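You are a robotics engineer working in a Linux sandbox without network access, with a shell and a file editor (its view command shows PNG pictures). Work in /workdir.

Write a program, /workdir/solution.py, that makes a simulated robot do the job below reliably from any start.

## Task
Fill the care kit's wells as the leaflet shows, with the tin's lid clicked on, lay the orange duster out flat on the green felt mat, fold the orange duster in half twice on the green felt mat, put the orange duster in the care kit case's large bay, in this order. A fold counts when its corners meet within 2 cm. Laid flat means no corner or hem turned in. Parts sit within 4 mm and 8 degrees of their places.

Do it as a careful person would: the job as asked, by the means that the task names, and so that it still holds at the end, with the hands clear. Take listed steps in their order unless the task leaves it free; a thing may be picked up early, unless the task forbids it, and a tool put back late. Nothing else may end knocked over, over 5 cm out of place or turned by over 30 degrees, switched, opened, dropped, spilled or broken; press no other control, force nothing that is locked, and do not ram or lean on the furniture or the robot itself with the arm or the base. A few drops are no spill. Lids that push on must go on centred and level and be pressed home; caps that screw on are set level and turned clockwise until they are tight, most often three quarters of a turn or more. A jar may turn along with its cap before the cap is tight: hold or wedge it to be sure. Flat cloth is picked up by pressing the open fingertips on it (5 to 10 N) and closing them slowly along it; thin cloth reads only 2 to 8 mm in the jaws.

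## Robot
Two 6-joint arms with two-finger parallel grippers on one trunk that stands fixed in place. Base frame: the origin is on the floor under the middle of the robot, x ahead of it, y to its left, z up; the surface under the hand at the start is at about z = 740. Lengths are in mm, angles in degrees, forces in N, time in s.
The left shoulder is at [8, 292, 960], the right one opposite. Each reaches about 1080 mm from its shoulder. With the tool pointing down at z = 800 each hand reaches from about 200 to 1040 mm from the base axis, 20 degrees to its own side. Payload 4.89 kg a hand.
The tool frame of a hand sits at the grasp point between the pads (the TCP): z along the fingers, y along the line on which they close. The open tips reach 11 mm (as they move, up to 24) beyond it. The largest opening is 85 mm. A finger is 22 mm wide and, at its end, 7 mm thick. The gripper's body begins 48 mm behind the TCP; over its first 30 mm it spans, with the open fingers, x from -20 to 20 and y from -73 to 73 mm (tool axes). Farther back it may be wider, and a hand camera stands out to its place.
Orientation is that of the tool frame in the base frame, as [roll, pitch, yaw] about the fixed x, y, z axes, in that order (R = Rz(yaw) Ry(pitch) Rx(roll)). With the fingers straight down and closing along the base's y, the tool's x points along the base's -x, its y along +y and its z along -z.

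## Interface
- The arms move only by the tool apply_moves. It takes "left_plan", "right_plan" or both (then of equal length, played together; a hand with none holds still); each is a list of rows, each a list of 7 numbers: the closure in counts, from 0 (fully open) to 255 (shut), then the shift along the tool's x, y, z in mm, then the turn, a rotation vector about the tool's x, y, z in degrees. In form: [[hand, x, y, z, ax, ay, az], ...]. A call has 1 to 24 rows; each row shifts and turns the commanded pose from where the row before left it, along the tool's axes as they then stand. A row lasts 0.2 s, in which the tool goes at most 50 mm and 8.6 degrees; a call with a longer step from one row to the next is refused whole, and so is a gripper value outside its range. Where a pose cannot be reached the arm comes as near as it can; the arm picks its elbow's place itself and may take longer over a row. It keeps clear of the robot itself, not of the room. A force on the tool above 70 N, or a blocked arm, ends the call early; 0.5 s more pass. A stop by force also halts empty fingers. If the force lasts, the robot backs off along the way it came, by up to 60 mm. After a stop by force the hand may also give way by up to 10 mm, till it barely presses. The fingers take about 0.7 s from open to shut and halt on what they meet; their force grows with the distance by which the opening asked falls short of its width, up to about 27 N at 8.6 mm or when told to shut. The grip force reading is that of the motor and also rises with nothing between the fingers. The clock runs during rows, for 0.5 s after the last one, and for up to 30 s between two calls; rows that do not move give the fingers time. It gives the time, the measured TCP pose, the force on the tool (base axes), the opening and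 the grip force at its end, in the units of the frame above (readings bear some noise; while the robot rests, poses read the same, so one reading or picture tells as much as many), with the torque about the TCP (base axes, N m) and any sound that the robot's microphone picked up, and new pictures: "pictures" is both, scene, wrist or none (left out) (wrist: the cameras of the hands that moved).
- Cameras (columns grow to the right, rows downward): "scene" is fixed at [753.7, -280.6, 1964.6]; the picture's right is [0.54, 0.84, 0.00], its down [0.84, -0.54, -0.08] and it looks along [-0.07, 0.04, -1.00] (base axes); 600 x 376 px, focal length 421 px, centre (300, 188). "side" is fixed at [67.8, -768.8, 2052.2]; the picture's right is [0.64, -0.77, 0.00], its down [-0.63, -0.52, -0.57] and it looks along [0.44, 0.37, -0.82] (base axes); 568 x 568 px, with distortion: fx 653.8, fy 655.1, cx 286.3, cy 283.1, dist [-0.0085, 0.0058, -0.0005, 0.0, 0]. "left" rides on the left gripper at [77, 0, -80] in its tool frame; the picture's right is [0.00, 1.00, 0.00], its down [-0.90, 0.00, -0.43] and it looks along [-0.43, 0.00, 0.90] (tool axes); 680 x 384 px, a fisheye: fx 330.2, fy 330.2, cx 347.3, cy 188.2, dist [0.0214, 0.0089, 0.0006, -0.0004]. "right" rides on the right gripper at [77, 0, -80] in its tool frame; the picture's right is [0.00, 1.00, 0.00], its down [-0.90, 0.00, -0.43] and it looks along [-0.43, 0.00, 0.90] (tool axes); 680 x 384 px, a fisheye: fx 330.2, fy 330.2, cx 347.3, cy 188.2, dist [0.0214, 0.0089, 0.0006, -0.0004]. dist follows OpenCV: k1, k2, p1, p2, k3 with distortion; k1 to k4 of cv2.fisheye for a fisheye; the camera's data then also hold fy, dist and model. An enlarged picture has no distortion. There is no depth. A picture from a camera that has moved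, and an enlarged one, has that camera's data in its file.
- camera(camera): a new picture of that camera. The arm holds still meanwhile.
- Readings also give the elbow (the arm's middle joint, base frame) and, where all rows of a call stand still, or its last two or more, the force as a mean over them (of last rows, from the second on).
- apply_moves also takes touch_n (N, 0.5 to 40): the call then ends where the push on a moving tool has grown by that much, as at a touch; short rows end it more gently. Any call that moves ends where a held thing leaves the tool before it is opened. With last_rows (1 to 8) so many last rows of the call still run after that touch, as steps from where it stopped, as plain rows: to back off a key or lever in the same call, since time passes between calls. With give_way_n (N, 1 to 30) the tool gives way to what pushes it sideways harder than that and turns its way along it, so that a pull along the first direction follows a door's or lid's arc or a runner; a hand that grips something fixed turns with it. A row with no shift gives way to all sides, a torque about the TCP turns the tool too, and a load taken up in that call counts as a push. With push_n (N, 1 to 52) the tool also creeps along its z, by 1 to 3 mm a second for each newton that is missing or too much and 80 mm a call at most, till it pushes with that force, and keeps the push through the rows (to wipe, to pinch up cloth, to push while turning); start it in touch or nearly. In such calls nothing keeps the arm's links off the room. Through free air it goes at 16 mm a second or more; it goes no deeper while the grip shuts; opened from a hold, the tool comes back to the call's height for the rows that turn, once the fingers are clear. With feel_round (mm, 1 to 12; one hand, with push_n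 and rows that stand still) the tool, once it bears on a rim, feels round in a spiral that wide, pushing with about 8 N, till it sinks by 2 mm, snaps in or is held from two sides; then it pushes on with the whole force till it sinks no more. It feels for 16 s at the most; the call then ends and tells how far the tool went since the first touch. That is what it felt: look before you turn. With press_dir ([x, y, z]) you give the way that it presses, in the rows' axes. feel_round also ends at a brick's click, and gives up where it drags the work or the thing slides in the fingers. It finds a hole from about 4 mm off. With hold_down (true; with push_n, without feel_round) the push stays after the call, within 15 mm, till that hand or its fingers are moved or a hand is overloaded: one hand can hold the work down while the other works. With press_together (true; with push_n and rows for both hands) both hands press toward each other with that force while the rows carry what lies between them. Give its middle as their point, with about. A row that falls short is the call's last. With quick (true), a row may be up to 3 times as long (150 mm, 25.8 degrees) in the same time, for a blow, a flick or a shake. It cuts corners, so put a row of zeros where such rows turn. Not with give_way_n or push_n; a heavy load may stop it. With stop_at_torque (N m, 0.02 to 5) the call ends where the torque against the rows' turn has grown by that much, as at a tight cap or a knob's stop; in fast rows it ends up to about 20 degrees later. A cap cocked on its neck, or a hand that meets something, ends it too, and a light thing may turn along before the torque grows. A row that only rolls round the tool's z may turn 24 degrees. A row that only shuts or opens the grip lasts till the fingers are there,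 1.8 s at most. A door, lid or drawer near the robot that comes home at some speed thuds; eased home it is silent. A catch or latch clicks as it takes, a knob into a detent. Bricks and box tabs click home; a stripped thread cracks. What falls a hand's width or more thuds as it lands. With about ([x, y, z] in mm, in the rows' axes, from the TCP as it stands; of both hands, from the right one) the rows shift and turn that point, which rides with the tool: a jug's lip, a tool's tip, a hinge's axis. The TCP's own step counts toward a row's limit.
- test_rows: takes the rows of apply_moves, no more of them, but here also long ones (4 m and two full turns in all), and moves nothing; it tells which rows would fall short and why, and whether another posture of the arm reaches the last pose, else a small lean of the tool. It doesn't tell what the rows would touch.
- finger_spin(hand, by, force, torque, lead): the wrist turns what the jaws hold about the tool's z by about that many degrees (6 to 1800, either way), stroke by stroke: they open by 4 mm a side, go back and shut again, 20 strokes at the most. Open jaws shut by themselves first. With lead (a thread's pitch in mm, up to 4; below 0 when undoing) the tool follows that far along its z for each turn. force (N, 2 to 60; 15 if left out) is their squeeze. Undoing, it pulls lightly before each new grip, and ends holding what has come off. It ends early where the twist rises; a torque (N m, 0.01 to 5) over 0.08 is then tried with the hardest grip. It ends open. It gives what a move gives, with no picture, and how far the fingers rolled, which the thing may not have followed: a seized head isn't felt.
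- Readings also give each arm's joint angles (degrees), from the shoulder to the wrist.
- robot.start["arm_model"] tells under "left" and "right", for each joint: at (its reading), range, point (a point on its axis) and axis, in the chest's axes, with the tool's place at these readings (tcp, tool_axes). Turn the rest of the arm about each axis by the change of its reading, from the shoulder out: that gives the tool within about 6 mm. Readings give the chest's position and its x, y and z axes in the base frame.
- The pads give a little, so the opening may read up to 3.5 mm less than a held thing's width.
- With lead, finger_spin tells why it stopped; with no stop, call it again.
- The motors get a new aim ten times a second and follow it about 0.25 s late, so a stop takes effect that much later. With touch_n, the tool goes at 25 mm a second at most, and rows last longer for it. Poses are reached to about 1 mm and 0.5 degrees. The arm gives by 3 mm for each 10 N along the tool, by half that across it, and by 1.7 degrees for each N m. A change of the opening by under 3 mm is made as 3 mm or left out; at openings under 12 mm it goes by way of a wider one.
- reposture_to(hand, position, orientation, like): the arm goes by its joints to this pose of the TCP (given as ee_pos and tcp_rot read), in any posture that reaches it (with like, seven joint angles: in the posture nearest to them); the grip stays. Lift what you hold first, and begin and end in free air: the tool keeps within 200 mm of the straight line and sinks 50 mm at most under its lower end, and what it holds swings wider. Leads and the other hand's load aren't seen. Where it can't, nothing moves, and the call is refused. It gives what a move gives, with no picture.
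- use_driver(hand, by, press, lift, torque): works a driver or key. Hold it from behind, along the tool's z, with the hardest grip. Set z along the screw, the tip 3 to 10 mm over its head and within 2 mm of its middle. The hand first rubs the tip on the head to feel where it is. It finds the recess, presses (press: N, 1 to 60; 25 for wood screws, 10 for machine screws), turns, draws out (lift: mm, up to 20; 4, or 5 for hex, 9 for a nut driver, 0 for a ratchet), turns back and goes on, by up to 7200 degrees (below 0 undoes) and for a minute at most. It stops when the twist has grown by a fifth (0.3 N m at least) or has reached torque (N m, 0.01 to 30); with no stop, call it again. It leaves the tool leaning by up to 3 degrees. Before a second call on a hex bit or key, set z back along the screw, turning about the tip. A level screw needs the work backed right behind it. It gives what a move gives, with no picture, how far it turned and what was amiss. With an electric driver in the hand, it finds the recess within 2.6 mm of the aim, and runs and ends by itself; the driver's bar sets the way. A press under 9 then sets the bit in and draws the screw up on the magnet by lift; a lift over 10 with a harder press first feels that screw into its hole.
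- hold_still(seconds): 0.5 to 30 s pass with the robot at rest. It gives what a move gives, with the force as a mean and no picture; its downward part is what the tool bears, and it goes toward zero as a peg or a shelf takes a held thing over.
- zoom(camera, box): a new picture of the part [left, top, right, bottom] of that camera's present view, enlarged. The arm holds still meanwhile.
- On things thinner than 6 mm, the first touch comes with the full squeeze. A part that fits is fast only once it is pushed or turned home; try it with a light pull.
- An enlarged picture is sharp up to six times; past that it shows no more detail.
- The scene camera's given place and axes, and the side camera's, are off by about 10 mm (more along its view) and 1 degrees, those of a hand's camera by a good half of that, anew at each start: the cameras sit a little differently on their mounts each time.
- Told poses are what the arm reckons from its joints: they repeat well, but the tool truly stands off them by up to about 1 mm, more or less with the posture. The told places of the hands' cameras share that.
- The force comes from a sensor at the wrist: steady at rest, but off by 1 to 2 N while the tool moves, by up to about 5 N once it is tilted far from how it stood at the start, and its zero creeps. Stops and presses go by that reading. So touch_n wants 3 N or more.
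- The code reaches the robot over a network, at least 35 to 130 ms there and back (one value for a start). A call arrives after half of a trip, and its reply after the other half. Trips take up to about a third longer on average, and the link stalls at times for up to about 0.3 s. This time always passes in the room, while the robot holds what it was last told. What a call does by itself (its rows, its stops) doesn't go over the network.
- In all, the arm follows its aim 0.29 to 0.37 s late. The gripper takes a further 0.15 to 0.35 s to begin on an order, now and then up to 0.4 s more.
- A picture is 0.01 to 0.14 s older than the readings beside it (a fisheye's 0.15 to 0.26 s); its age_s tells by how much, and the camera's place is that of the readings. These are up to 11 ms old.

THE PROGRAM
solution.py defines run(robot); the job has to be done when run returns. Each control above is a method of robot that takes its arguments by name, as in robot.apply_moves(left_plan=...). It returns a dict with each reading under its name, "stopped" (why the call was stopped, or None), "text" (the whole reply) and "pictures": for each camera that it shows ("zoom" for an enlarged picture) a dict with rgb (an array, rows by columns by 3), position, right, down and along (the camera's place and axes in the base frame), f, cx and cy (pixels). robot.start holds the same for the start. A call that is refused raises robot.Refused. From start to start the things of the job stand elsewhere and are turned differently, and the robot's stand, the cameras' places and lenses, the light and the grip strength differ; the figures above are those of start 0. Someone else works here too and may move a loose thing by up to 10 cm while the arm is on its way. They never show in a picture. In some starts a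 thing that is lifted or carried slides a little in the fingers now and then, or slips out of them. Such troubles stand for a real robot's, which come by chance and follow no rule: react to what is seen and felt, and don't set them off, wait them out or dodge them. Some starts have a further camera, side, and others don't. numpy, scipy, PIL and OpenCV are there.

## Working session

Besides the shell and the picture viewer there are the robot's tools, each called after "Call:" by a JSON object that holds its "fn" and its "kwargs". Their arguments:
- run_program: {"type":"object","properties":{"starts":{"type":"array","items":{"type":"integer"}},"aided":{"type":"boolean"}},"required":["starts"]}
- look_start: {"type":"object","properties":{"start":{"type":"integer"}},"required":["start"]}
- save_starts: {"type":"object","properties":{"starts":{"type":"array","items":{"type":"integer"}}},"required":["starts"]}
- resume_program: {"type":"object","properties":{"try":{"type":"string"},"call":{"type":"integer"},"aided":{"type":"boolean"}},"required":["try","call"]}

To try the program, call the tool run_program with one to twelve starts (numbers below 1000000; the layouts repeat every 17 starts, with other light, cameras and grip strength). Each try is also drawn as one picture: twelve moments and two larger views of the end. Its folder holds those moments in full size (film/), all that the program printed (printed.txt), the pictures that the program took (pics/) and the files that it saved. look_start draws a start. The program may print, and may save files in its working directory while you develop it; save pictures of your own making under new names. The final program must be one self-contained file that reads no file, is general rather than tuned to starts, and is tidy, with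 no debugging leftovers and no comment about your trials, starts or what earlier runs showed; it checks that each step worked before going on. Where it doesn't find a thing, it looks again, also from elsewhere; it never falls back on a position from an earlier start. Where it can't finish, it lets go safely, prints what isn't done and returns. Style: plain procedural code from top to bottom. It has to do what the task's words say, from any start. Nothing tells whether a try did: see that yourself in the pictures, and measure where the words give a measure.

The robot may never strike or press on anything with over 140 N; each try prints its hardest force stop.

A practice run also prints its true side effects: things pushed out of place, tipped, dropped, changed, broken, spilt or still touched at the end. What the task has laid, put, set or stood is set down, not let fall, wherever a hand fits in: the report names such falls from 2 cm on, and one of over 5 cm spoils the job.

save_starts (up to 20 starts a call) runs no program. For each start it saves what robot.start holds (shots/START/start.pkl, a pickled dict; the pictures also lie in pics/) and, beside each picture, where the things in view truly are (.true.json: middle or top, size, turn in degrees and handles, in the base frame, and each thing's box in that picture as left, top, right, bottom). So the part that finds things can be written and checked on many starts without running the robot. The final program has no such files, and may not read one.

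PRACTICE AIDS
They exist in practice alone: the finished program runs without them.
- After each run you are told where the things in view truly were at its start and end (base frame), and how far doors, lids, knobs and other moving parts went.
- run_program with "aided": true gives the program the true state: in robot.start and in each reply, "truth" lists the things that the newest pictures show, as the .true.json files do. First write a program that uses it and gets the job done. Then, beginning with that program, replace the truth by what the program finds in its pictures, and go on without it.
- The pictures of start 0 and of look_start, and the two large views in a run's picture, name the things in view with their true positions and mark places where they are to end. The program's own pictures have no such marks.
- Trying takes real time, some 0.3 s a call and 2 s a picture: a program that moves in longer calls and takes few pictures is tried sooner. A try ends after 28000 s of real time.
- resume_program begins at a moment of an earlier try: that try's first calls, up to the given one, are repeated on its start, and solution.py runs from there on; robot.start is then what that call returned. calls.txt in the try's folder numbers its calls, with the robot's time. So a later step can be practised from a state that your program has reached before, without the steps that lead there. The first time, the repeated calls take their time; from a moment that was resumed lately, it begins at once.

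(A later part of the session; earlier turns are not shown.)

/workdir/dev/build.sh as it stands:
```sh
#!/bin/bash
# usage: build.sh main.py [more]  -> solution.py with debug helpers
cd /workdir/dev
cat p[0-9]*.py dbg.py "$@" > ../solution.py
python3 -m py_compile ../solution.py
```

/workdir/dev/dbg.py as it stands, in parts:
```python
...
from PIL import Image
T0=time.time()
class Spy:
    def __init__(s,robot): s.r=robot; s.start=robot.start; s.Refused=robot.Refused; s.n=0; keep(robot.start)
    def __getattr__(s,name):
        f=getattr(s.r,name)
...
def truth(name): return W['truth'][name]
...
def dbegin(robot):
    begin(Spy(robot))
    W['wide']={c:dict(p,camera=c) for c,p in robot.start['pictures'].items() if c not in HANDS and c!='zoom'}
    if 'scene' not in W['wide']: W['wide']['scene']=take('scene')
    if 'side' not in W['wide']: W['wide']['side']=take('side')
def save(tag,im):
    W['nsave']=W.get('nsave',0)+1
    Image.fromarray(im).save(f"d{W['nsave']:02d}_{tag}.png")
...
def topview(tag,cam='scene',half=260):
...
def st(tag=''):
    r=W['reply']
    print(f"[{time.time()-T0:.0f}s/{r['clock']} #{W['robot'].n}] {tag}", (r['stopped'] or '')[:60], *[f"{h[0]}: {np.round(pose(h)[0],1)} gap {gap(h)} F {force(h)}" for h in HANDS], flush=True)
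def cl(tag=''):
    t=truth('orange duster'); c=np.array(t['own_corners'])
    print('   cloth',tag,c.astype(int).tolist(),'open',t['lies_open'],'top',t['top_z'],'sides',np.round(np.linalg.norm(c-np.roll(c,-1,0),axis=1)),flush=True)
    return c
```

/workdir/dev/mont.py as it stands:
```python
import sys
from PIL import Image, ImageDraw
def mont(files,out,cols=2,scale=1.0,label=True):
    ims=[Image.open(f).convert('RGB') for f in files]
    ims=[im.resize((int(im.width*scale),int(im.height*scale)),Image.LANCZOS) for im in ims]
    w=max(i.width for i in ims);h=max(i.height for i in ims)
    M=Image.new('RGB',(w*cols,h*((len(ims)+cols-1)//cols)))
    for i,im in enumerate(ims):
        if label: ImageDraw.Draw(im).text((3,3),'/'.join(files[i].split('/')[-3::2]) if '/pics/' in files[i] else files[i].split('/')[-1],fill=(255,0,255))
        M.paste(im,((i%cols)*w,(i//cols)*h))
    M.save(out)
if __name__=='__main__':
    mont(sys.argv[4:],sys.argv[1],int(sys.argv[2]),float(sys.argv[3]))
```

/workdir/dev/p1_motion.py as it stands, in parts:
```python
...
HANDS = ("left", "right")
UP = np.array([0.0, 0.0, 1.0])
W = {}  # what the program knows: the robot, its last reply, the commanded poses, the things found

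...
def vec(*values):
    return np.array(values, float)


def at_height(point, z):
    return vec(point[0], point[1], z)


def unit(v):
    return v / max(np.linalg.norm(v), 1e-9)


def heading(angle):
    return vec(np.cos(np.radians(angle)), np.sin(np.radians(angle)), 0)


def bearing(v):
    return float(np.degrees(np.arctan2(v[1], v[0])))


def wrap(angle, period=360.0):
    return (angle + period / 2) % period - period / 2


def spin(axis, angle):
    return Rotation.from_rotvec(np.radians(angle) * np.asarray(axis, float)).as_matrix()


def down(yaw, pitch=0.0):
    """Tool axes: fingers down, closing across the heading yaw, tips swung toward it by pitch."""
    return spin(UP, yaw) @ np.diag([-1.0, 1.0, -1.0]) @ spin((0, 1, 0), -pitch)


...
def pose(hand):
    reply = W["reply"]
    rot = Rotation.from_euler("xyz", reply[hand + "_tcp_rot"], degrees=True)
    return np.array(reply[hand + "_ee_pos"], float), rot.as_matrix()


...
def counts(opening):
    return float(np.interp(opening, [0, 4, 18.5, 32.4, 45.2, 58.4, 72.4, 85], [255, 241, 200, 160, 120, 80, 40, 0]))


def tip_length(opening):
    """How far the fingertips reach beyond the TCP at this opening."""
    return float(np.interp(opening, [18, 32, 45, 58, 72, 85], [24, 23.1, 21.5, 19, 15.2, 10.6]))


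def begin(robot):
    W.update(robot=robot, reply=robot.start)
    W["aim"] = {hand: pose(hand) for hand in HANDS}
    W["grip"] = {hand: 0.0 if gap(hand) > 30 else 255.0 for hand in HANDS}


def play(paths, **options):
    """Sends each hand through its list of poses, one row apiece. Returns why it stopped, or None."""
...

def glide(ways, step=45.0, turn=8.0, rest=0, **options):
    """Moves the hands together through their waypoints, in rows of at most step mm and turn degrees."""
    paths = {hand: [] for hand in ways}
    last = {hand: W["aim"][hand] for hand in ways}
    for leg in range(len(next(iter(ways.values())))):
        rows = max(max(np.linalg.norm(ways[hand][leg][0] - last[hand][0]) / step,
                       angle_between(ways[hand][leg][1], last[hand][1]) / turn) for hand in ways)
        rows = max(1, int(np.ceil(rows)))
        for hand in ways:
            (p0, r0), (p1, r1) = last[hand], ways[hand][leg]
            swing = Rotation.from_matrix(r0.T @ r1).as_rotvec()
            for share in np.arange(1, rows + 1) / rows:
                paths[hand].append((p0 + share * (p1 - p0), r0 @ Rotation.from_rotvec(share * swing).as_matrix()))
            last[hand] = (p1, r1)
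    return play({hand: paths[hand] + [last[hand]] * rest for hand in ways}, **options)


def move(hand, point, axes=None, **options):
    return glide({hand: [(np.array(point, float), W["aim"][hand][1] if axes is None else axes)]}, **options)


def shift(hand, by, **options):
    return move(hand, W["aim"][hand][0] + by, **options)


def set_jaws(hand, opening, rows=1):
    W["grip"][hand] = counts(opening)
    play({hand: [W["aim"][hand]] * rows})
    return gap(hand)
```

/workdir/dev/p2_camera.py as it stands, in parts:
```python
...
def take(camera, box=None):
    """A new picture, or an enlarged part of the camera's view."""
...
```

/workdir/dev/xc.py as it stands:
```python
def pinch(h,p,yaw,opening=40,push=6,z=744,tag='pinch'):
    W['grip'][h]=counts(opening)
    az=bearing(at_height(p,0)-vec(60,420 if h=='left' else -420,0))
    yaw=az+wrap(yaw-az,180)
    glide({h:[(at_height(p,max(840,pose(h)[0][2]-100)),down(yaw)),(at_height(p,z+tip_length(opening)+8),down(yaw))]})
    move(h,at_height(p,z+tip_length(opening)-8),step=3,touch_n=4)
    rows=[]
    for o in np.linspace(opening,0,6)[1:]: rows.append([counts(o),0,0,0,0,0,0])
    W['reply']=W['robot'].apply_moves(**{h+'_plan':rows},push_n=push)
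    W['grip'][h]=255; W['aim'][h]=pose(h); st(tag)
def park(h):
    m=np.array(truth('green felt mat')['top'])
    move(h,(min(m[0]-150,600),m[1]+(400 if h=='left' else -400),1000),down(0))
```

View /workdir/pics/m2.png

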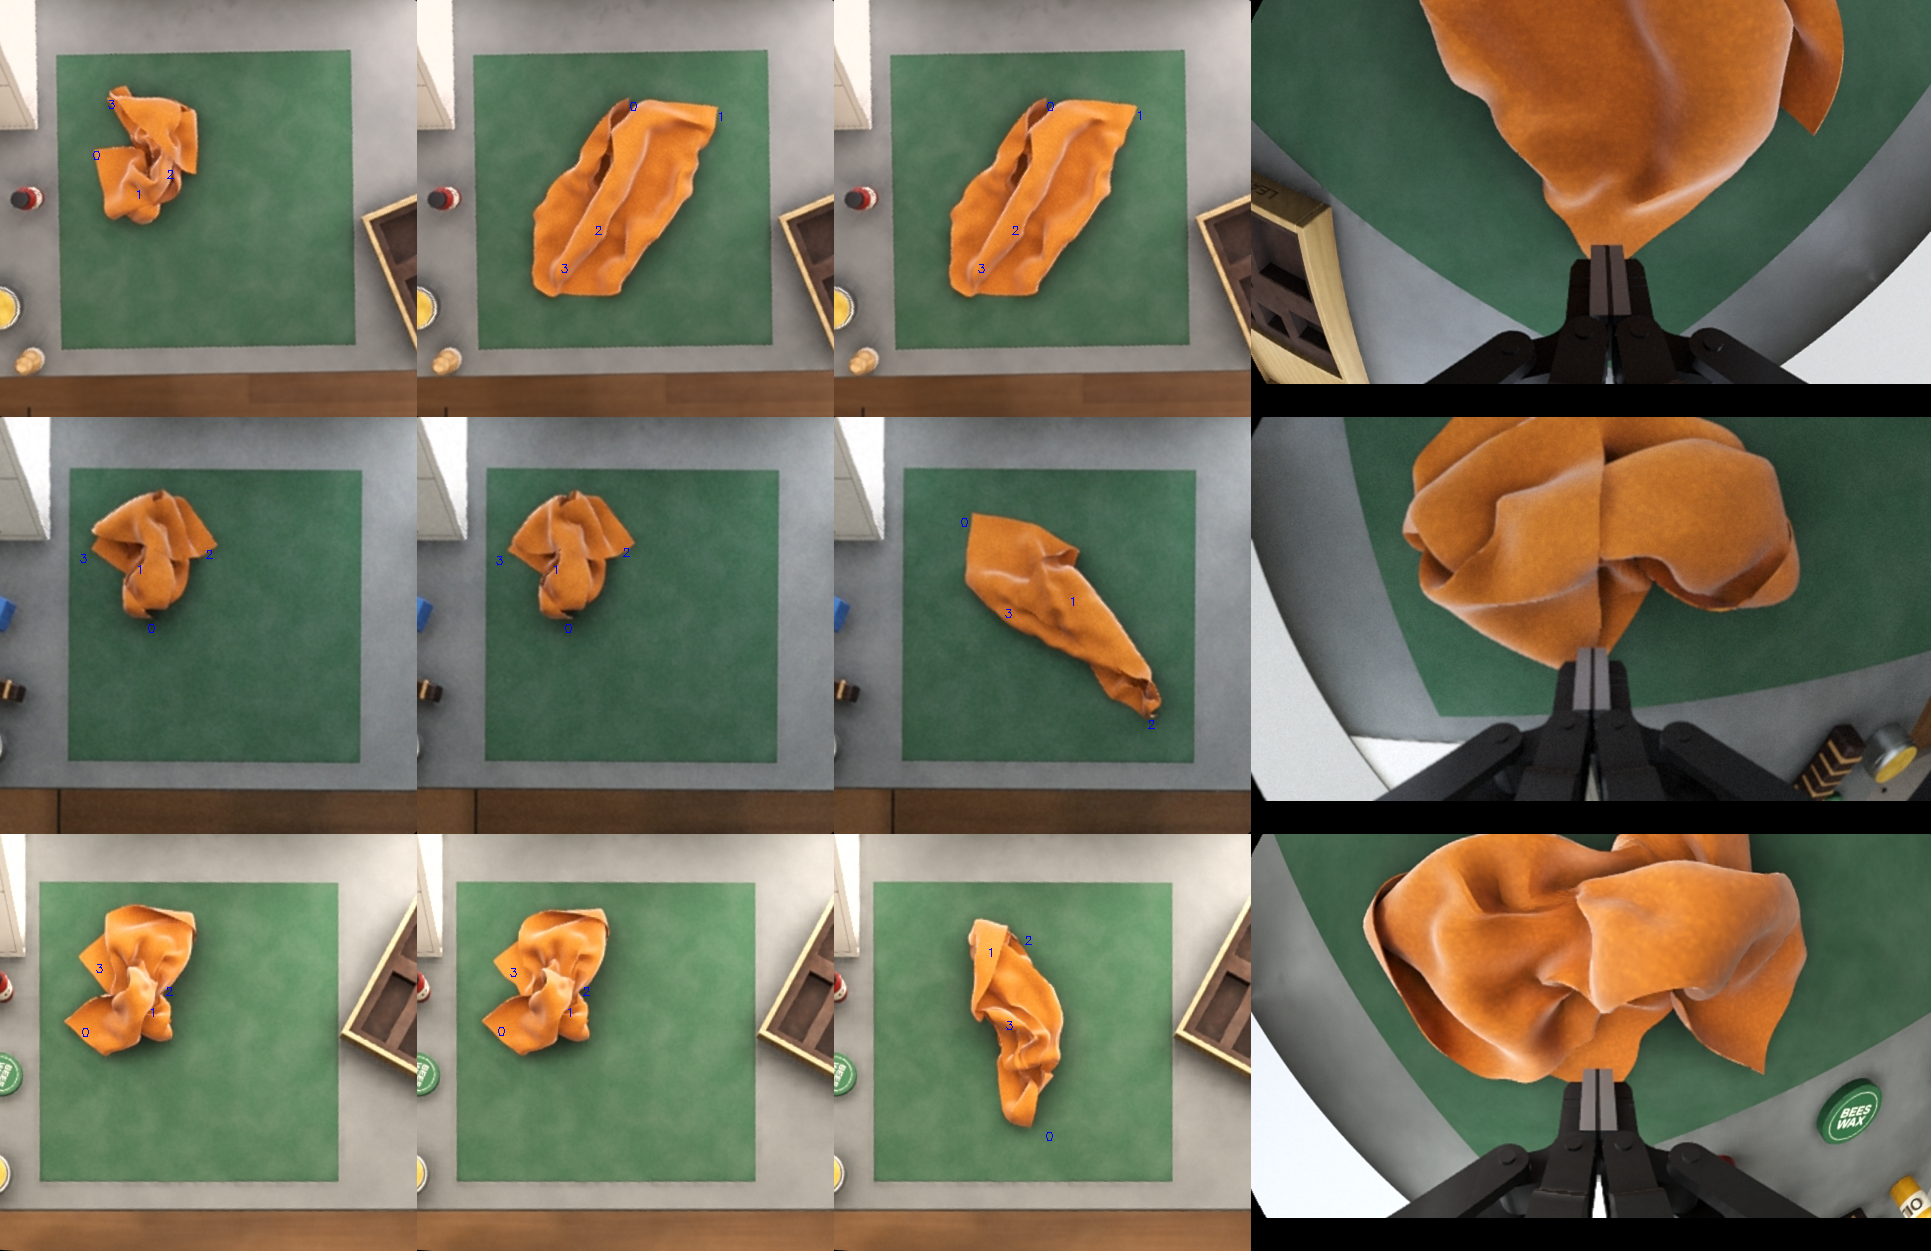

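```bash
cd /workdir; python3 - <<'EOF'
s=open('/workdir/dev/dbg.py').read()
s=s.replace("T0=time.time()\n","T0=time.time()\nLOG=open('log.txt','w')\ndef log(*a): print(*a,file=LOG,flush=True)\n")
s=s.replace("    print(f\"[{time","    log(f\"[{time").replace("    print('   cloth'","    log('   cloth'").replace(", flush=True)\ndef cl",")\ndef cl").replace(",axis=1)),flush=True)",",axis=1)))")
open('/workdir/dev/dbg.py','w').write(s)
EOF
sed -n 22,30p runs/005_start0/calls.txt
cat > dev/x3.py <<'EOF'
def pinch2(h,p,yaw,opening,push,n,tag,roll=0):
    W['grip'][h]=counts(opening); z=744
    R=down(yaw)@spin((1,0,0),roll)
    glide({h:[(at_height(p,810),R),(at_height(p,z+tip_length(opening)+8),R)]},rest=1)
    move(h,at_height(p,z+tip_length(opening)-8),step=3,touch_n=4)
    play({h:[W['aim'][h]]*2},push_n=push); st('press')
    a=take(h)['rgb']
    rows=[[counts(o),0,0,0,0,0,0] for o in np.linspace(opening,0,n+1)[1:]]
    W['reply']=W['robot'].apply_moves(**{h+'_plan':rows},push_n=push)
    W['grip'][h]=255; W['aim'][h]=pose(h); st(tag)
    b=take(h)['rgb']
    shift(h,UP*35,step=15); st('lift'); c=take(h)['rgb']; cl()
    save(tag,np.hstack([x[40:330,180:520] for x in (a,b,c)]))
    shift(h,-UP*30,step=15); set_jaws(h,opening); shift(h,UP*40); take(h); cl()
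def run(robot):
    dbegin(robot); h='right'
    set_jaws(h,40)
    move(h,(800,-280,900),down(0)); take(h)
    u=heading(128)
    for tag,off,yaw,o,push,n in (('diag30',u*25,-52,30,9,10),('diag45',u*33,-52,45,7,10),('along',u*25,38,45,7,10),('edge',heading(88)*15+heading(168)*15,80,40,7,10),('diag60',u*42,-52,60,7,12)):
        c=cl()
        pinch2(h,c[1]+off,yaw,o,push,n,tag)
EOF
dev/build.sh xc.py x3.py
```

```text
22 46.5 s apply_moves
23 48.2 s apply_moves
24 49.3 s apply_moves
25 52.3 s apply_moves
26 52.4 s zoom
27 55.6 s apply_moves
28 57.0 s apply_moves
29 60.7 s apply_moves
30 61.8 s apply_moves
```

Call:
{"fn": "resume_program", "kwargs": {"try": "005_start0", "call": 26, "aided": true}}

```text
start 0: the program ran to its end; ended at 148 s after 65 calls; force stops 0; side effects: none; picture: runs/006_start0/film.png
truly, at the start (base frame, mm): care kit case middle [669.0, -566.0, 753.0], turned -158.0 degrees; beeswax tin middle [591.0, 77.0, 755.0], turned -142.0 degrees; buffing brush middle [717.0, 266.0, 755.0], turned 78.0 degrees; leather oil bottle middle [770.0, 163.0, 778.0], turned 174.0 degrees; leather dye bottle middle [726.0, 36.0, 774.0], turned 170.0 degrees; wool dauber middle [523.0, 41.0, 766.0], turned -99.0 degrees; edge slicker middle [587.0, 217.0, 754.0], turned 8.0 degrees; suede eraser middle [699.0, 134.0, 757.0], turned -40.0 degrees; beeswax tin lid middle [600.0, 359.0, 744.0], turned -20.0 degrees; orange duster middle [583.0, -67.0, 758.0], its own corners [[502.0, 25.0, 749.0], [565.0, -72.0, 744.0], [556.0, -124.0, 743.0], [638.0, 12.0, 742.0]], 27% lying open; green felt mat top [720.0, -180.0, 742.0], turned -90.0 degrees; care kit case's large bay top [698.0, -639.0, 746.0], turned -158.0 degrees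; kit leaflet middle [909.0, 240.0, 873.0], turned -90.0 degrees
truly, at the end (base frame, mm): care kit case middle [669.0, -566.0, 753.0], turned -158.0 degrees; beeswax tin middle [591.0, 77.0, 755.0], turned -142.0 degrees; buffing brush middle [717.0, 266.0, 755.0], turned 78.0 degrees; leather oil bottle middle [770.0, 163.0, 778.0], turned 174.0 degrees; leather dye bottle middle [726.0, 36.0, 774.0], turned 170.0 degrees; wool dauber middle [523.0, 41.0, 766.0], turned -99.0 degrees; edge slicker middle [587.0, 217.0, 754.0], turned 8.0 degrees; suede eraser middle [699.0, 134.0, 757.0], turned -40.0 degrees; beeswax tin lid middle [600.0, 359.0, 744.0], turned -20.0 degrees; orange duster middle [736.0, -186.0, 752.0], its own corners [[851.0, -191.0, 761.0], [801.0, -278.0, 746.0], [696.0, -165.0, 743.0], [643.0, -105.0, 743.0]], 49% lying open; green felt mat top [720.0, -180.0, 742.0], turned -90.0 degrees; care kit case's large bay top [698.0, -639.0, 746.0], turned -158.0 degrees; kit leaflet middle [909.0, 240.0, 873.0], turned -90.0 degrees
```

```bash
cd /workdir; sed -E 's/l: [^r]*r:/r:/' runs/006_start0/log.txt | cut -c1-130;  python3 dev/mont.py pics/m2.png 2 0.9 runs/006_start0/d*.png
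```

```text
   cloth  [[845, -192, 768], [834, -300, 743], [692, -147, 743], [644, -105, 743]] open 0.48 top 789.0 sides [111. 209.  64. 220.]
[287s/63.3 #8] press  r: [ 818.7 -280.2  766.2] gap 30.0 F [-3.6 -0.2 10.2]
[324s/72.1 #10] diag30  r: [ 818.9 -279.9  766.7] gap 0.0 F [-0.7  1.3  8. ]
[332s/73.2 #12] lift stopped in row 3 (right hand): the held thing left the tool; r: [ 818.3 -280.3  797.3] gap 0.0 F [-0.1  0.4 -
   cloth  [[845, -191, 767], [834, -301, 743], [692, -146, 743], [644, -105, 743]] open 0.47 top 789.0 sides [113. 210.  63. 220.]
   cloth  [[846, -191, 767], [838, -301, 743], [692, -147, 743], [644, -105, 743]] open 0.49 top 788.0 sides [113. 212.  64. 221.]
   cloth  [[846, -191, 767], [838, -301, 743], [692, -147, 743], [644, -105, 743]] open 0.49 top 788.0 sides [113. 212.  64. 221.]
[360s/81.0 #20] press  r: [ 817.6 -275.4  764.4] gap 45.2 F [-1.7  0.3  6.3]
[382s/86.0 #22] diag45  r: [ 818.1 -274.8  766.9] gap 2.0 F [-1.1  0.9  6.9]
[391s/87.3 #24] lift  r: [ 817.6 -275.   798.4] gap 2.0 F [-0.3  0.5 -0.4]
   cloth  [[847, -191, 765], [834, -301, 769], [692, -147, 743], [643, -105, 743]] open 0.45 top 790.0 sides [111. 211.  65. 222.]
   cloth  [[850, -186, 761], [832, -306, 743], [692, -147, 743], [644, -105, 743]] open 0.48 top 788.0 sides [123. 212.  64. 222.]
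   cloth  [[850, -186, 761], [832, -306, 743], [692, -147, 743], [644, -105, 743]] open 0.48 top 788.0 sides [123. 212.  64. 222.]
[425s/97.0 #32] press  r: [ 816.1 -286.7  764.7] gap 44.9 F [-2.1 -0.2  6.6]
[464s/106.4 #34] along  r: [ 816.1 -285.5  767.5] gap 6.4 F [-0.2  2.1  6.2]
[473s/107.7 #36] lift  r: [ 815.9 -286.7  799.2] gap 2.0 F [-0.2 -0.2  0. ]
   cloth  [[850, -187, 760], [815, -288, 769], [693, -156, 743], [643, -105, 743]] open 0.49 top 793.0 sides [107. 182.  71. 223.]
   cloth  [[850, -187, 760], [816, -288, 743], [693, -156, 743], [643, -105, 743]] open 0.5 top 785.0 sides [108. 180.  71. 223.]
   cloth  [[850, -187, 760], [816, -288, 743], [693, -156, 743], [643, -105, 743]] open 0.5 top 785.0 sides [108. 180.  71. 223.]
[500s/116.4 #44] press  r: [ 802.2 -271.3  765.6] gap 40.0 F [-2.  -0.1  6.3]
[527s/124.8 #46] edge  r: [ 802.5 -270.8  767.2] gap 5.2 F [1.7 1.4 7.5]
[536s/126.8 #48] lift  r: [ 802.  -271.   798.6] gap 2.0 F [-0.3 -0.1 -0.8]
   cloth  [[851, -188, 760], [800, -281, 758], [695, -163, 743], [643, -105, 743]] open 0.48 top 792.0 sides [106. 159.  78. 225.]
   cloth  [[851, -188, 760], [808, -275, 743], [695, -163, 743], [643, -105, 743]] open 0.5 top 786.0 sides [ 99. 159.  78. 225.]
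   cloth  [[851, -188, 760], [808, -275, 743], [695, -163, 743], [643, -105, 743]] open 0.5 top 786.0 sides [ 99. 159.  78. 225.]
[562s/138.0 #56] press  r: [ 781.6 -242.   761.6] gap 60.8 F [-2.1 -0.1  6.2]
[582s/142.1 #58] diag60  r: [ 781.6 -242.   766.7] gap 2.0 F [-1.3 -0.3  5.9]
[592s/143.5 #60] lift  r: [ 781.8 -241.9  798.5] gap 2.0 F [-0.7  0.2 -0.4]
   cloth  [[851, -192, 761], [800, -278, 747], [695, -164, 743], [643, -105, 743]] open 0.45 top 792.0 sides [101. 155.  79. 226.]
   cloth  [[851, -191, 761], [801, -278, 746], [696, -165, 743], [643, -105, 743]] open 0.49 top 784.0 sides [101. 154.  80. 226.]
```

View /workdir/pics/m2.png

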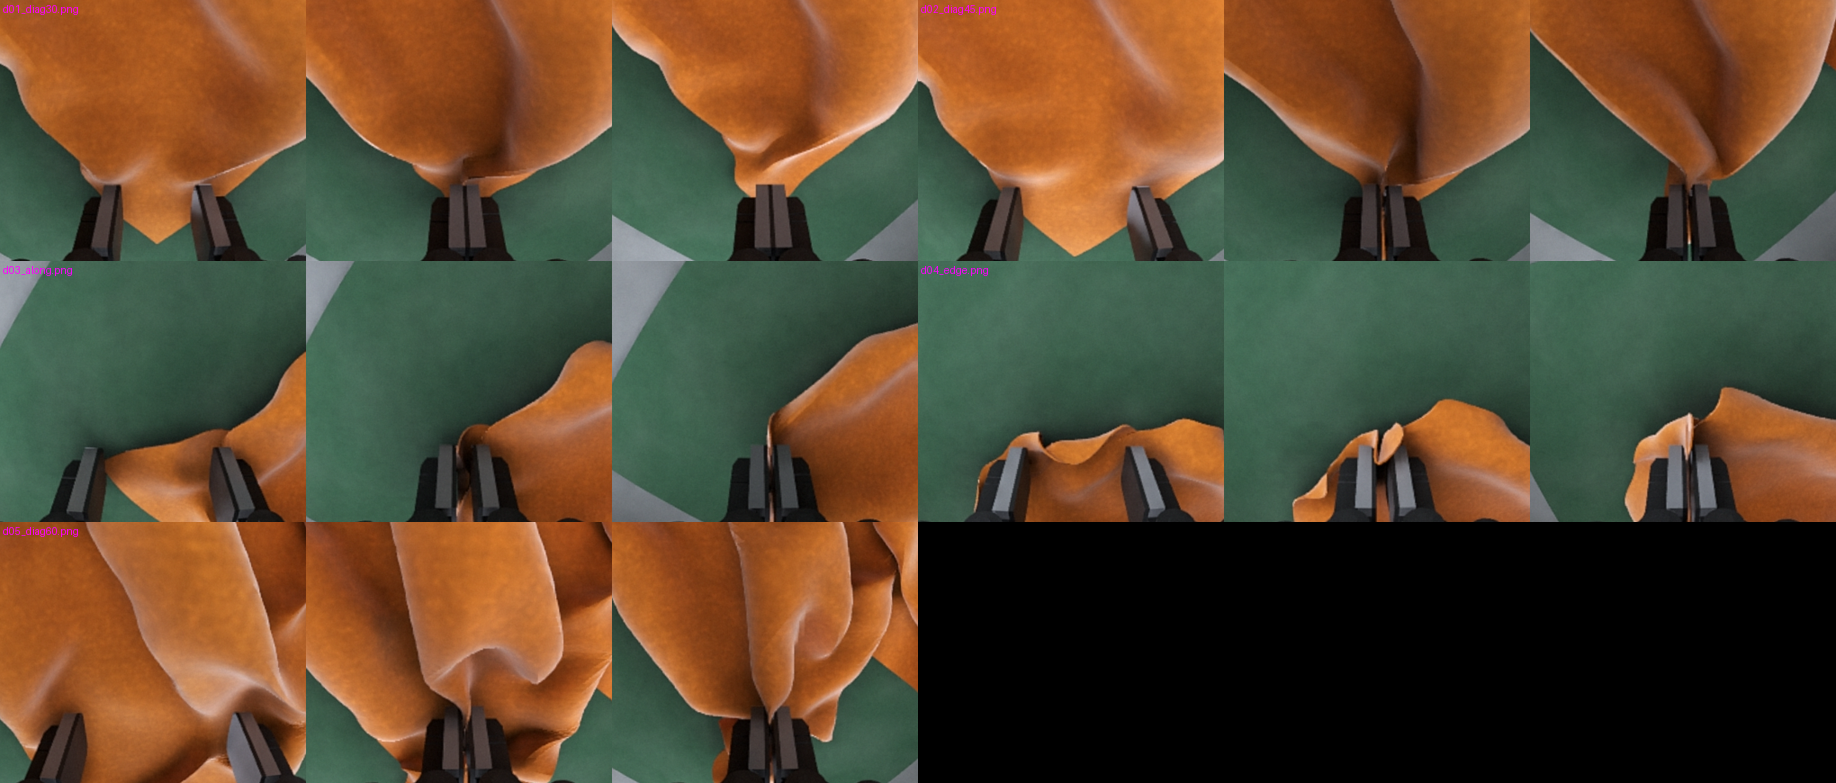

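```bash
cd /workdir; python3 - <<'EOF'
s=open('/workdir/dev/p1_motion.py').read()
a=s.index('def glide(ways'); b=s.index('def move(hand')
s=s[:a]+'''def glide(ways, step=48.0, turn=8.3, rest=0, **options):
    """Moves the hands together through their waypoints, in rows of at most step mm and turn degrees."""
    paths = {hand: [] for hand in ways}
    last = {hand: W["aim"][hand] for hand in ways}
    for leg in range(len(next(iter(ways.values())))):
        legs, rows = {}, 1
        for hand in ways:
            (p0, r0), (p1, r1) = last[hand], ways[hand][leg]
            (yaw0, lean0), (yaw1, lean1) = yaw_and_lean(hand, p0, r0), yaw_and_lean(hand, p1, r1)
            legs[hand] = (p0, p1 - p0, yaw0, yaw1 - yaw0, lean0, lean1 - lean0)
            swing = np.linalg.norm(lean1 - lean0)
            tilted = np.sin(np.radians(max(np.linalg.norm(lean0), np.linalg.norm(lean1))))
            swing = np.hypot(swing, abs(yaw1 - yaw0) + swing * tilted)
            rows = max(rows, int(np.ceil(max(np.linalg.norm(p1 - p0) / step, swing / turn))))
            last[hand] = (p1, r1)
        for hand, (point, travel, yaw, roll, lean, swing) in legs.items():
            for share in np.arange(1, rows + 1) / rows:
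                leaning = Rotation.from_rotvec(lean + share * swing, degrees=True).as_matrix()
                paths[hand].append((point + share * travel, leaning @ down(yaw + share * roll)))
    return play({hand: paths[hand] + [last[hand]] * rest for hand in ways}, **options)


'''+s[b:]
s=s.replace('''def begin(robot):
    W.update(robot=robot, reply=robot.start)
''','''def azimuth(hand, wrist):
    """Heading of the arm's plane when its wrist is at this place."""
    out = wrist - W["base"][hand]
    aside = np.degrees(np.arcsin(min(1.0, WRIST_ASIDE / np.hypot(out[0], out[1]))))
    return bearing(out) + (aside if hand == "left" else -aside)


def slack(hand, point, axes):
    """By how many mm the arm could stretch farther than this pose needs."""
    wrist = point - TOOL_LENGTH * axes[:, 2]
    ahead = heading(azimuth(hand, wrist))
    out = wrist - WRIST_AHEAD * unit(np.cross(axes[:, 2], np.cross(UP, ahead))) - W["base"][hand]
    return ARM_LENGTH - np.hypot(out @ ahead, out[2])


def reaching(hand, point, yaw, pitch=0.0):
    """Tool axes for this yaw and pitch, leant outward as far as the arm needs to get there."""
    across = np.cross(heading(azimuth(hand, point)), UP)
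    for lean in np.arange(0, 61, 1.0):
        axes = spin(across, lean) @ down(yaw, pitch)
        if slack(hand, point, axes) > 14:
            break
    return axes


def lean_of(axes):
    return float(np.degrees(np.arccos(np.clip(-axes[2, 2], -1, 1))))


def yaw_and_lean(hand, point, axes):
    """Splits tool axes into a yaw within the wrist's range and a lean (rotation vector)."""
    lean = unit(np.cross(-UP, axes[:, 2])) * lean_of(axes)
    level = Rotation.from_rotvec(-lean, degrees=True).as_matrix() @ axes
    middle = azimuth(hand, point - TOOL_LENGTH * axes[:, 2])
    return middle + wrap(bearing(-level[:, 0]) - middle), lean


def yaw_of(hand):
    return yaw_and_lean(hand, *W["aim"][hand])[0]


def begin(robot):
    W.update(robot=robot, reply=robot.start)
    chest = np.array(robot.start["chest position"], float)
    W["base"] = {hand: chest + robot.start["arm_model"][hand]["point"][0] for hand in HANDS}
''')
s=s.replace('W = {}  #','ARM_LENGTH, WRIST_ASIDE, WRIST_AHEAD, TOOL_LENGTH = 817.0, 134.0, 100.0, 242.0\nW = {}  #')
s=s.replace('''def set_jaws(''','''def go(hand, point, yaw=None, pitch=0.0, **options):
    return move(hand, point, reaching(hand, point, yaw_of(hand) if yaw is None else yaw, pitch), **options)


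def set_jaws(''')
open('/workdir/dev/p1_motion.py','w').write(s)
s=open('/workdir/dev/dbg.py').read()
s=s.replace("    begin(Spy(robot))\n","    if 'arm_model' not in robot.start: robot.start['arm_model']=pickle.load(open('/workdir/shots/0/start.pkl','rb'))['arm_model']\n    begin(Spy(robot))\n")
open('/workdir/dev/dbg.py','w').write(s)
EOF
cat > dev/xc.py <<'EOF'
SIDE={'left':1,'right':-1}
def mat(): return np.array(truth('green felt mat')['top'])
def pinch(h,p,yaw,opening=45,push=7,z=744,tag='pinch',near=None):
    W['grip'][h]=counts(opening)
    if near is None: near=azimuth(h,p)-SIDE[h]*45
    yaw=near+wrap(yaw-near,180)
    low=at_height(p,z+tip_length(opening)+8); R=reaching(h,low,yaw)
    high=at_height(p,840)
    glide({h:[(high,reaching(h,high,yaw)),(low,R)]})
    move(h,at_height(p,z+tip_length(opening)-8),step=4,touch_n=4)
    rows=[[counts(o),0,0,0,0,0,0] for o in [opening,*np.linspace(opening,14,5)[1:],0]]
    W['reply']=W['robot'].apply_moves(**{h+'_plan':rows},push_n=push)
    W['grip'][h]=255; W['aim'][h]=pose(h); st(tag)
def park(h):
    m=mat(); go(h,vec(min(m[0]-150,600),m[1]+SIDE[h]*400,1000),0)
def letgo(h):
    set_jaws(h,45); shift(h,UP*70)
def corners():
    take('scene'); return cl()
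def stretch(mid,z):
    pl,pr=pose('left')[0],pose('right')[0]
    d=np.linalg.norm((pl-pr)[:2]); d=max(170,min(d,290)-30)
    ways={h:[] for h in HANDS}
    b=bearing(pl-pr)
    for h in HANDS:
        p=at_height((pl+pr)/2,z-120)+heading(b)*SIDE[h]*d/2
        ways[h].append((p,reaching(h,p,yaw_of(h))))
        p=at_height(mid,z)+vec(0,SIDE[h]*d/2,0)
        y=yaw_of(h)+90-b
        ways[h].append((p,reaching(h,p,y)))
    glide(ways,step=40); st('raised')
    glide({h:[(W['aim'][h][0]+vec(0,SIDE[h]*(345-d)/2,0),W['aim'][h][1])] for h in HANDS},step=4,touch_n=3.5); st('stretched')
    d=np.linalg.norm(pose('left')[0]-pose('right')[0]); log('span',d)
    return d
def lay2(x0,x1,y,d,hang,tag):
    ways={h:[] for h in HANDS}
    for h in HANDS:
        for x,z in ((x0,742+hang+30),(x0+(x1-x0)*0.5,742+hang*0.45+30),(x1,772)):
            p=vec(x,y+SIDE[h]*(d/2-3),z); ways[h].append((p,reaching(h,p,yaw_of(h))))
    glide({h:ways[h][:1] for h in HANDS},rest=2); topview(tag+'hang','side'); cl('hang')
    glide({h:ways[h][1:] for h in HANDS},step=30); st(tag)
EOF
cat > dev/x4.py <<'EOF'
def drag(h):
    m=mat(); s=SIDE[h]; x=m[0]-70
    a=vec(x,m[1]+40-s*150,1140)
    p=at_height(pose(h)[0],1000)
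    y=yaw_of(h)
    glide({h:[(p,reaching(h,p,y)),(a,reaching(h,a,y))]},rest=2); c=corners()
    L=pose(h)[0][2]-c[:,2].min(); tip=int(np.argmin(c[:,2]))
    pts=[at_height(a,742+L+10),vec(x,a[1]+s*160,742+L*0.5),vec(x,a[1]+s*310,790)]
    glide({h:[(p,reaching(h,p,y)) for p in pts]},step=35); st('dragged')
    topview('kite'); return tip
def run(robot):
    dbegin(robot); m=mat(); park('left')
    c=cl(); cen=np.array(truth('orange duster')['centre'])
    i=2; u=unit(at_height(cen-c[i],0))
    pinch('right',c[i]+u*30,bearing(u),55)
    tip=drag('right'); c=cl(); u=unit(at_height(pose('right')[0]-c[tip],0))
    pinch('left',c[tip]+u*33,bearing(u),near=90); letgo('right'); park('right')
    tip=drag('left'); c=cl(); u=unit(at_height(pose('left')[0]-c[tip],0))
    pinch('right',c[tip]+u*40+np.cross(UP,u)*12,bearing(u),near=90)
    held=[int(np.argmin(np.linalg.norm(c-pose(h)[0],axis=1))) for h in HANDS]
    d=stretch(vec(m[0]-130,m[1]+40,0),1000)
    lay2(m[0]-150,m[0]+50,m[1]+20,d,185,'tri')
    letgo('right'); park('right'); topview('tri'); c=cl()
    tip=int(np.argmin(c[:,0]))
    pinch('right',c[tip]+heading(0)*33,0,near=0)
    d=stretch(vec(m[0]-130,m[1]+40,0),1030)
    lay2(m[0]-160,m[0]+85,m[1]+30,d,255,'sq')
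    for h in HANDS: W['grip'][h]=counts(45)
    play({h:[W['aim'][h]] for h in HANDS})
    for h in HANDS: shift(h,UP*70); park(h)
    topview('sq'); cl()
EOF
dev/build.sh xc.py x4.py
```

```text
(no output)
```

Call:
{"fn": "run_program", "kwargs": {"starts": [0,1,6,10,15,16], "aided": true}}

```text
start 0: the program ran to its end; ended at 99 s after 44 calls; force stops 0; side effects: none; picture: runs/007_start0/film.png
truly, at the start (base frame, mm): care kit case middle [669.0, -566.0, 753.0], turned -158.0 degrees; beeswax tin middle [591.0, 77.0, 755.0], turned -142.0 degrees; buffing brush middle [717.0, 266.0, 755.0], turned 78.0 degrees; leather oil bottle middle [770.0, 163.0, 778.0], turned 174.0 degrees; leather dye bottle middle [726.0, 36.0, 774.0], turned 170.0 degrees; wool dauber middle [523.0, 41.0, 766.0], turned -99.0 degrees; edge slicker middle [587.0, 217.0, 754.0], turned 8.0 degrees; suede eraser middle [699.0, 134.0, 757.0], turned -40.0 degrees; beeswax tin lid middle [600.0, 359.0, 744.0], turned -20.0 degrees; orange duster middle [583.0, -67.0, 758.0], its own corners [[502.0, 25.0, 749.0], [565.0, -72.0, 744.0], [556.0, -124.0, 743.0], [638.0, 12.0, 742.0]], 27% lying open; green felt mat top [720.0, -180.0, 742.0], turned -90.0 degrees; care kit case's large bay top [698.0, -639.0, 746.0], turned -158.0 degrees; kit leaflet middle [909.0, 240.0, 873.0], turned -90.0 degrees
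truly, at the end (base frame, mm): care kit case middle [669.0, -566.0, 753.0], turned -158.0 degrees; beeswax tin middle [591.0, 77.0, 755.0], turned -142.0 degrees; buffing brush middle [717.0, 266.0, 755.0], turned 78.0 degrees; leather oil bottle middle [770.0, 163.0, 778.0], turned 174.0 degrees; leather dye bottle middle [726.0, 36.0, 774.0], turned 170.0 degrees; wool dauber middle [523.0, 41.0, 766.0], turned -99.0 degrees; edge slicker middle [587.0, 217.0, 754.0], turned 8.0 degrees; suede eraser middle [699.0, 134.0, 757.0], turned -40.0 degrees; beeswax tin lid middle [600.0, 359.0, 744.0], turned -20.0 degrees; orange duster middle [726.0, -317.0, 753.0], its own corners [[692.0, -342.0, 762.0], [788.0, -330.0, 751.0], [644.0, -282.0, 744.0], [651.0, -300.0, 743.0]], 34% lying open; green felt mat top [720.0, -180.0, 742.0], turned -90.0 degrees; care kit case's large bay top [698.0, -639.0, 746.0], turned -158.0 degrees; kit leaflet middle [918.0, 251.0, 873.0], turned -88.0 degrees

start 1: the program ran to its end; ended at 103 s after 44 calls; force stops 0; side effects: none; picture: runs/007_start1/film.png
truly, at the start (base frame, mm): care kit case middle [504.0, -375.0, 753.0], turned -80.0 degrees; beeswax tin middle [352.0, 307.0, 755.0], turned 73.0 degrees; buffing brush middle [552.0, 398.0, 755.0], turned 89.0 degrees; leather oil bottle middle [423.0, 470.0, 778.0], turned 130.0 degrees; leather dye bottle middle [456.0, 396.0, 774.0], turned 175.0 degrees; wool dauber middle [551.0, 510.0, 766.0], turned 27.0 degrees; edge slicker middle [428.0, 300.0, 754.0], turned -105.0 degrees; suede eraser middle [517.0, 286.0, 757.0], turned -114.0 degrees; beeswax tin lid middle [389.0, 397.0, 744.0], turned -103.0 degrees; orange duster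 middle [450.0, 80.0, 762.0], its own corners [[369.0, 92.0, 751.0], [445.0, 73.0, 742.0], [427.0, 10.0, 743.0], [480.0, 162.0, 743.0]], 22% lying open; green felt mat top [520.0, 20.0, 742.0], turned -90.0 degrees; care kit case's large bay top [581.0, -361.0, 746.0], turned -80.0 degrees; kit leaflet middle [709.0, 440.0, 873.0], turned -90.0 degrees
truly, at the end (base frame, mm): care kit case middle [504.0, -375.0, 753.0], turned -80.0 degrees; beeswax tin middle [352.0, 307.0, 755.0], turned 73.0 degrees; buffing brush middle [552.0, 398.0, 755.0], turned 89.0 degrees; leather oil bottle middle [423.0, 470.0, 778.0], turned 130.0 degrees; leather dye bottle middle [456.0, 396.0, 774.0], turned 175.0 degrees; wool dauber middle [551.0, 510.0, 766.0], turned 27.0 degrees; edge slicker middle [428.0, 300.0, 754.0], turned -105.0 degrees; suede eraser middle [517.0, 286.0, 757.0], turned -114.0 degrees; beeswax tin lid middle [389.0, 397.0, 744.0], turned -103.0 degrees; orange duster middle [561.0, -96.0, 756.0], its own corners [[561.0, -91.0, 777.0], [524.0, -144.0, 756.0], [459.0, -54.0, 750.0], [465.0, -84.0, 743.0]], 24% lying open; green felt mat top [520.0, 20.0, 742.0], turned -90.0 degrees; care kit case's large bay top [581.0, -361.0, 746.0], turned -80.0 degrees; kit leaflet middle [717.0, 450.0, 873.0], turned -89.0 degrees

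start 6: the program ran to its end; ended at 103 s after 44 calls; force stops 0; side effects: none; picture: runs/007_start6/film.png
truly, at the start (base frame, mm): care kit case middle [666.0, -409.0, 753.0], turned 151.0 degrees; beeswax tin middle [493.0, 214.0, 755.0], turned -152.0 degrees; buffing brush middle [574.0, 486.0, 755.0], turned -136.0 degrees; leather oil bottle middle [526.0, 390.0, 778.0], turned 140.0 degrees; leather dye bottle middle [719.0, 200.0, 774.0], turned -83.0 degrees; wool dauber middle [680.0, 492.0, 766.0], turned 30.0 degrees; edge slicker middle [624.0, 395.0, 754.0], turned 4.0 degrees; suede eraser middle [689.0, 282.0, 757.0], turned 60.0 degrees; beeswax tin lid middle [616.0, 201.0, 744.0], turned 155.0 degrees; orange duster middle [554.0, 57.0, 760.0], its own corners [[465.0, 90.0, 750.0], [535.0, 50.0, 743.0], [570.0, -26.0, 755.0], [595.0, 135.0, 743.0]], 28% lying open; green felt mat top [670.0, -30.0, 742.0], turned -90.0 degrees; care kit case's large bay top [629.0, -478.0, 746.0], turned 151.0 degrees; kit leaflet middle [857.0, 382.0, 873.0], turned -90.0 degrees
truly, at the end (base frame, mm): care kit case middle [666.0, -409.0, 753.0], turned 151.0 degrees; beeswax tin middle [493.0, 214.0, 755.0], turned -152.0 degrees; buffing brush middle [574.0, 486.0, 755.0], turned -136.0 degrees; leather oil bottle middle [526.0, 390.0, 778.0], turned 140.0 degrees; leather dye bottle middle [719.0, 200.0, 774.0], turned -83.0 degrees; wool dauber middle [680.0, 492.0, 766.0], turned 30.0 degrees; edge slicker middle [624.0, 395.0, 754.0], turned 4.0 degrees; suede eraser middle [689.0, 282.0, 757.0], turned 60.0 degrees; beeswax tin lid middle [616.0, 201.0, 744.0], turned 155.0 degrees; orange duster middle [680.0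, -5.0, 746.0], its own corners [[738.0, 114.0, 767.0], [738.0, -112.0, 758.0], [550.0, -132.0, 755.0], [574.0, 124.0, 755.0]], 74% lying open; green felt mat top [670.0, -30.0, 742.0], turned -90.0 degrees; care kit case's large bay top [629.0, -478.0, 746.0], turned 151.0 degrees; kit leaflet middle [857.0, 382.0, 873.0], turned -90.0 degrees

start 10: the program ran to its end; ended at 90 s after 44 calls; force stops 1, the hardest at 85 N; side effects: none; picture: runs/007_start10/film.png
truly, at the start (base frame, mm): care kit case middle [774.0, -441.0, 754.0], turned -133.0 degrees; beeswax tin middle [638.0, 117.0, 755.0], turned -140.0 degrees; buffing brush middle [638.0, 256.0, 755.0], turned -159.0 degrees; leather oil bottle middle [751.0, 167.0, 778.0], turned -119.0 degrees; leather dye bottle middle [588.0, 321.0, 774.0], turned 49.0 degrees; wool dauber middle [782.0, 95.0, 766.0], turned 107.0 degrees; edge slicker middle [774.0, 376.0, 754.0], turned 168.0 degrees; suede eraser middle [781.0, 250.0, 757.0], turned -100.0 degrees; beeswax tin lid middle [663.0, 368.0, 744.0], turned 63.0 degrees; orange duster middle [706.0, -17.0, 761.0], its own corners [[618.0, 4.0, 760.0], [690.0, -18.0, 743.0], [696.0, -79.0, 743.0], [722.0, 78.0, 741.0]], 25% lying open; green felt mat top [770.0, -130.0, 742.0], turned -90.0 degrees; care kit case's large bay top [831.0, -494.0, 747.0], turned -133.0 degrees
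truly, at the end (base frame, mm): care kit case middle [785.0, -451.0, 754.0], turned -136.0 degrees; beeswax tin middle [638.0, 117.0, 755.0], turned -140.0 degrees; buffing brush middle [638.0, 256.0, 755.0], turned -159.0 degrees; leather oil bottle middle [751.0, 167.0, 778.0], turned -119.0 degrees; leather dye bottle middle [588.0, 321.0, 774.0], turned 49.0 degrees; wool dauber middle [782.0, 95.0, 766.0], turned 107.0 degrees; edge slicker middle [774.0, 376.0, 754.0], turned 168.0 degrees; suede eraser middle [781.0, 250.0, 757.0], turned -100.0 degrees; beeswax tin lid middle [663.0, 368.0, 744.0], turned 63.0 degrees; orange duster middle [727.0, -249.0, 760.0], its own corners [[850.0, -298.0, 747.0], [635.0, -325.0, 741.0], [744.0, -262.0, 743.0], [663.0, -300.0, 771.0]], 26% lying open; green felt mat top [770.0, -130.0, 742.0], turned -90.0 degrees; care kit case's large bay top [839.0, -507.0, 747.0], turned -136.0 degrees; kit leaflet middle [965.0, 301.0, 873.0], turned -88.0 degrees

start 15: the program ran to its end; ended at 93 s after 44 calls; force stops 0; side effects: none; picture: runs/007_start15/film.png
truly, at the start (base frame, mm): care kit case middle [698.0, -498.0, 753.0], turned 117.0 degrees; beeswax tin middle [508.0, 172.0, 755.0], turned -174.0 degrees; buffing brush middle [660.0, 405.0, 755.0], turned 83.0 degrees; leather oil bottle middle [520.0, 404.0, 778.0], turned -174.0 degrees; leather dye bottle middle [614.0, 195.0, 774.0], turned 48.0 degrees; wool dauber middle [530.0, 262.0, 766.0], turned 85.0 degrees; edge slicker middle [603.0, 313.0, 754.0], turned 149.0 degrees; suede eraser middle [699.0, 251.0, 757.0], turned -108.0 degrees; beeswax tin lid middle [516.0, 339.0, 744.0], turned 100.0 degrees; orange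 duster middle [606.0, 31.0, 761.0], its own corners [[530.0, 92.0, 761.0], [591.0, 42.0, 745.0], [572.0, -38.0, 747.0], [675.0, 114.0, 745.0]], 29% lying open; green felt mat top [670.0, -80.0, 742.0], turned -90.0 degrees; care kit case's large bay top [628.0, -534.0, 746.0], turned 117.0 degrees; kit leaflet middle [859.0, 340.0, 873.0], turned -90.0 degrees
truly, at the end (base frame, mm): care kit case middle [698.0, -498.0, 753.0], turned 117.0 degrees; beeswax tin middle [508.0, 172.0, 755.0], turned -174.0 degrees; buffing brush middle [660.0, 405.0, 755.0], turned 83.0 degrees; leather oil bottle middle [520.0, 404.0, 778.0], turned -174.0 degrees; leather dye bottle middle [614.0, 195.0, 774.0], turned 48.0 degrees; wool dauber middle [530.0, 262.0, 766.0], turned 85.0 degrees; edge slicker middle [603.0, 313.0, 754.0], turned 149.0 degrees; suede eraser middle [699.0, 251.0, 757.0], turned -108.0 degrees; beeswax tin lid middle [516.0, 339.0, 744.0], turned 100.0 degrees; orange duster middle [654.0, 81.0, 754.0], its own corners [[677.0, 179.0, 741.0], [543.0, 56.0, 743.0], [541.0, 84.0, 743.0], [700.0, 150.0, 741.0]], 33% lying open; green felt mat top [670.0, -80.0, 742.0], turned -90.0 degrees; care kit case's large bay top [628.0, -534.0, 746.0], turned 117.0 degrees; kit leaflet middle [867.0, 356.0, 873.0], turned -89.0 degrees

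start 16: the program ran to its end; ended at 109 s after 44 calls; force stops 0; side effects: none; picture: runs/007_start16/film.png
truly, at the start (base frame, mm): care kit case middle [715.0, -436.0, 754.0], turned -79.0 degrees; beeswax tin middle [549.0, 55.0, 755.0], turned 4.0 degrees; buffing brush middle [745.0, 121.0, 755.0], turned 77.0 degrees; leather oil bottle middle [682.0, 360.0, 778.0], turned 82.0 degrees; leather dye bottle middle [552.0, 231.0, 774.0], turned 37.0 degrees; wool dauber middle [649.0, 291.0, 766.0], turned -104.0 degrees; edge slicker middle [679.0, 217.0, 754.0], turned -165.0 degrees; suede eraser middle [580.0, 288.0, 757.0], turned 73.0 degrees; beeswax tin lid middle [675.0, 134.0, 744.0], turned -95.0 degrees; orange duster middle [620.0, -73.0, 761.0], its own corners [[534.0, -46.0, 756.0], [600.0, -82.0, 743.0], [592.0, -131.0, 743.0], [677.0, 17.0, 741.0]], 25% lying open; green felt mat top [720.0, -180.0, 742.0], turned -90.0 degrees; care kit case's large bay top [791.0, -421.0, 747.0], turned -79.0 degrees; kit leaflet middle [909.0, 240.0, 873.0], turned -90.0 degrees
truly, at the end (base frame, mm): care kit case middle [847.0, -368.0, 755.0], turned -65.0 degrees; beeswax tin middle [549.0, 55.0, 755.0], turned 4.0 degrees; buffing brush middle [745.0, 121.0, 755.0], turned 77.0 degrees; leather oil bottle middle [682.0, 360.0, 778.0], turned 82.0 degrees; leather dye bottle middle [552.0, 231.0, 774.0], turned 37.0 degrees; wool dauber middle [649.0, 291.0, 766.0], turned -104.0 degrees; edge slicker middle [679.0, 217.0, 754.0], turned -165.0 degrees; suede eraser middle [580.0, 288.0, 757.0], turned 73.0 degrees; beeswax tin lid middle [675.0, 134.0, 744.0], turned -95.0 degrees; orange duster middle [716.0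, -285.0, 763.0], its own corners [[663.0, -244.0, 766.0], [811.0, -354.0, 784.0], [695.0, -320.0, 745.0], [662.0, -267.0, 743.0]], 28% lying open; green felt mat top [720.0, -180.0, 742.0], turned -90.0 degrees; care kit case's large bay top [918.0, -335.0, 748.0], turned -65.0 degrees; kit leaflet middle [918.0, 251.0, 873.0], turned -88.0 degrees
```

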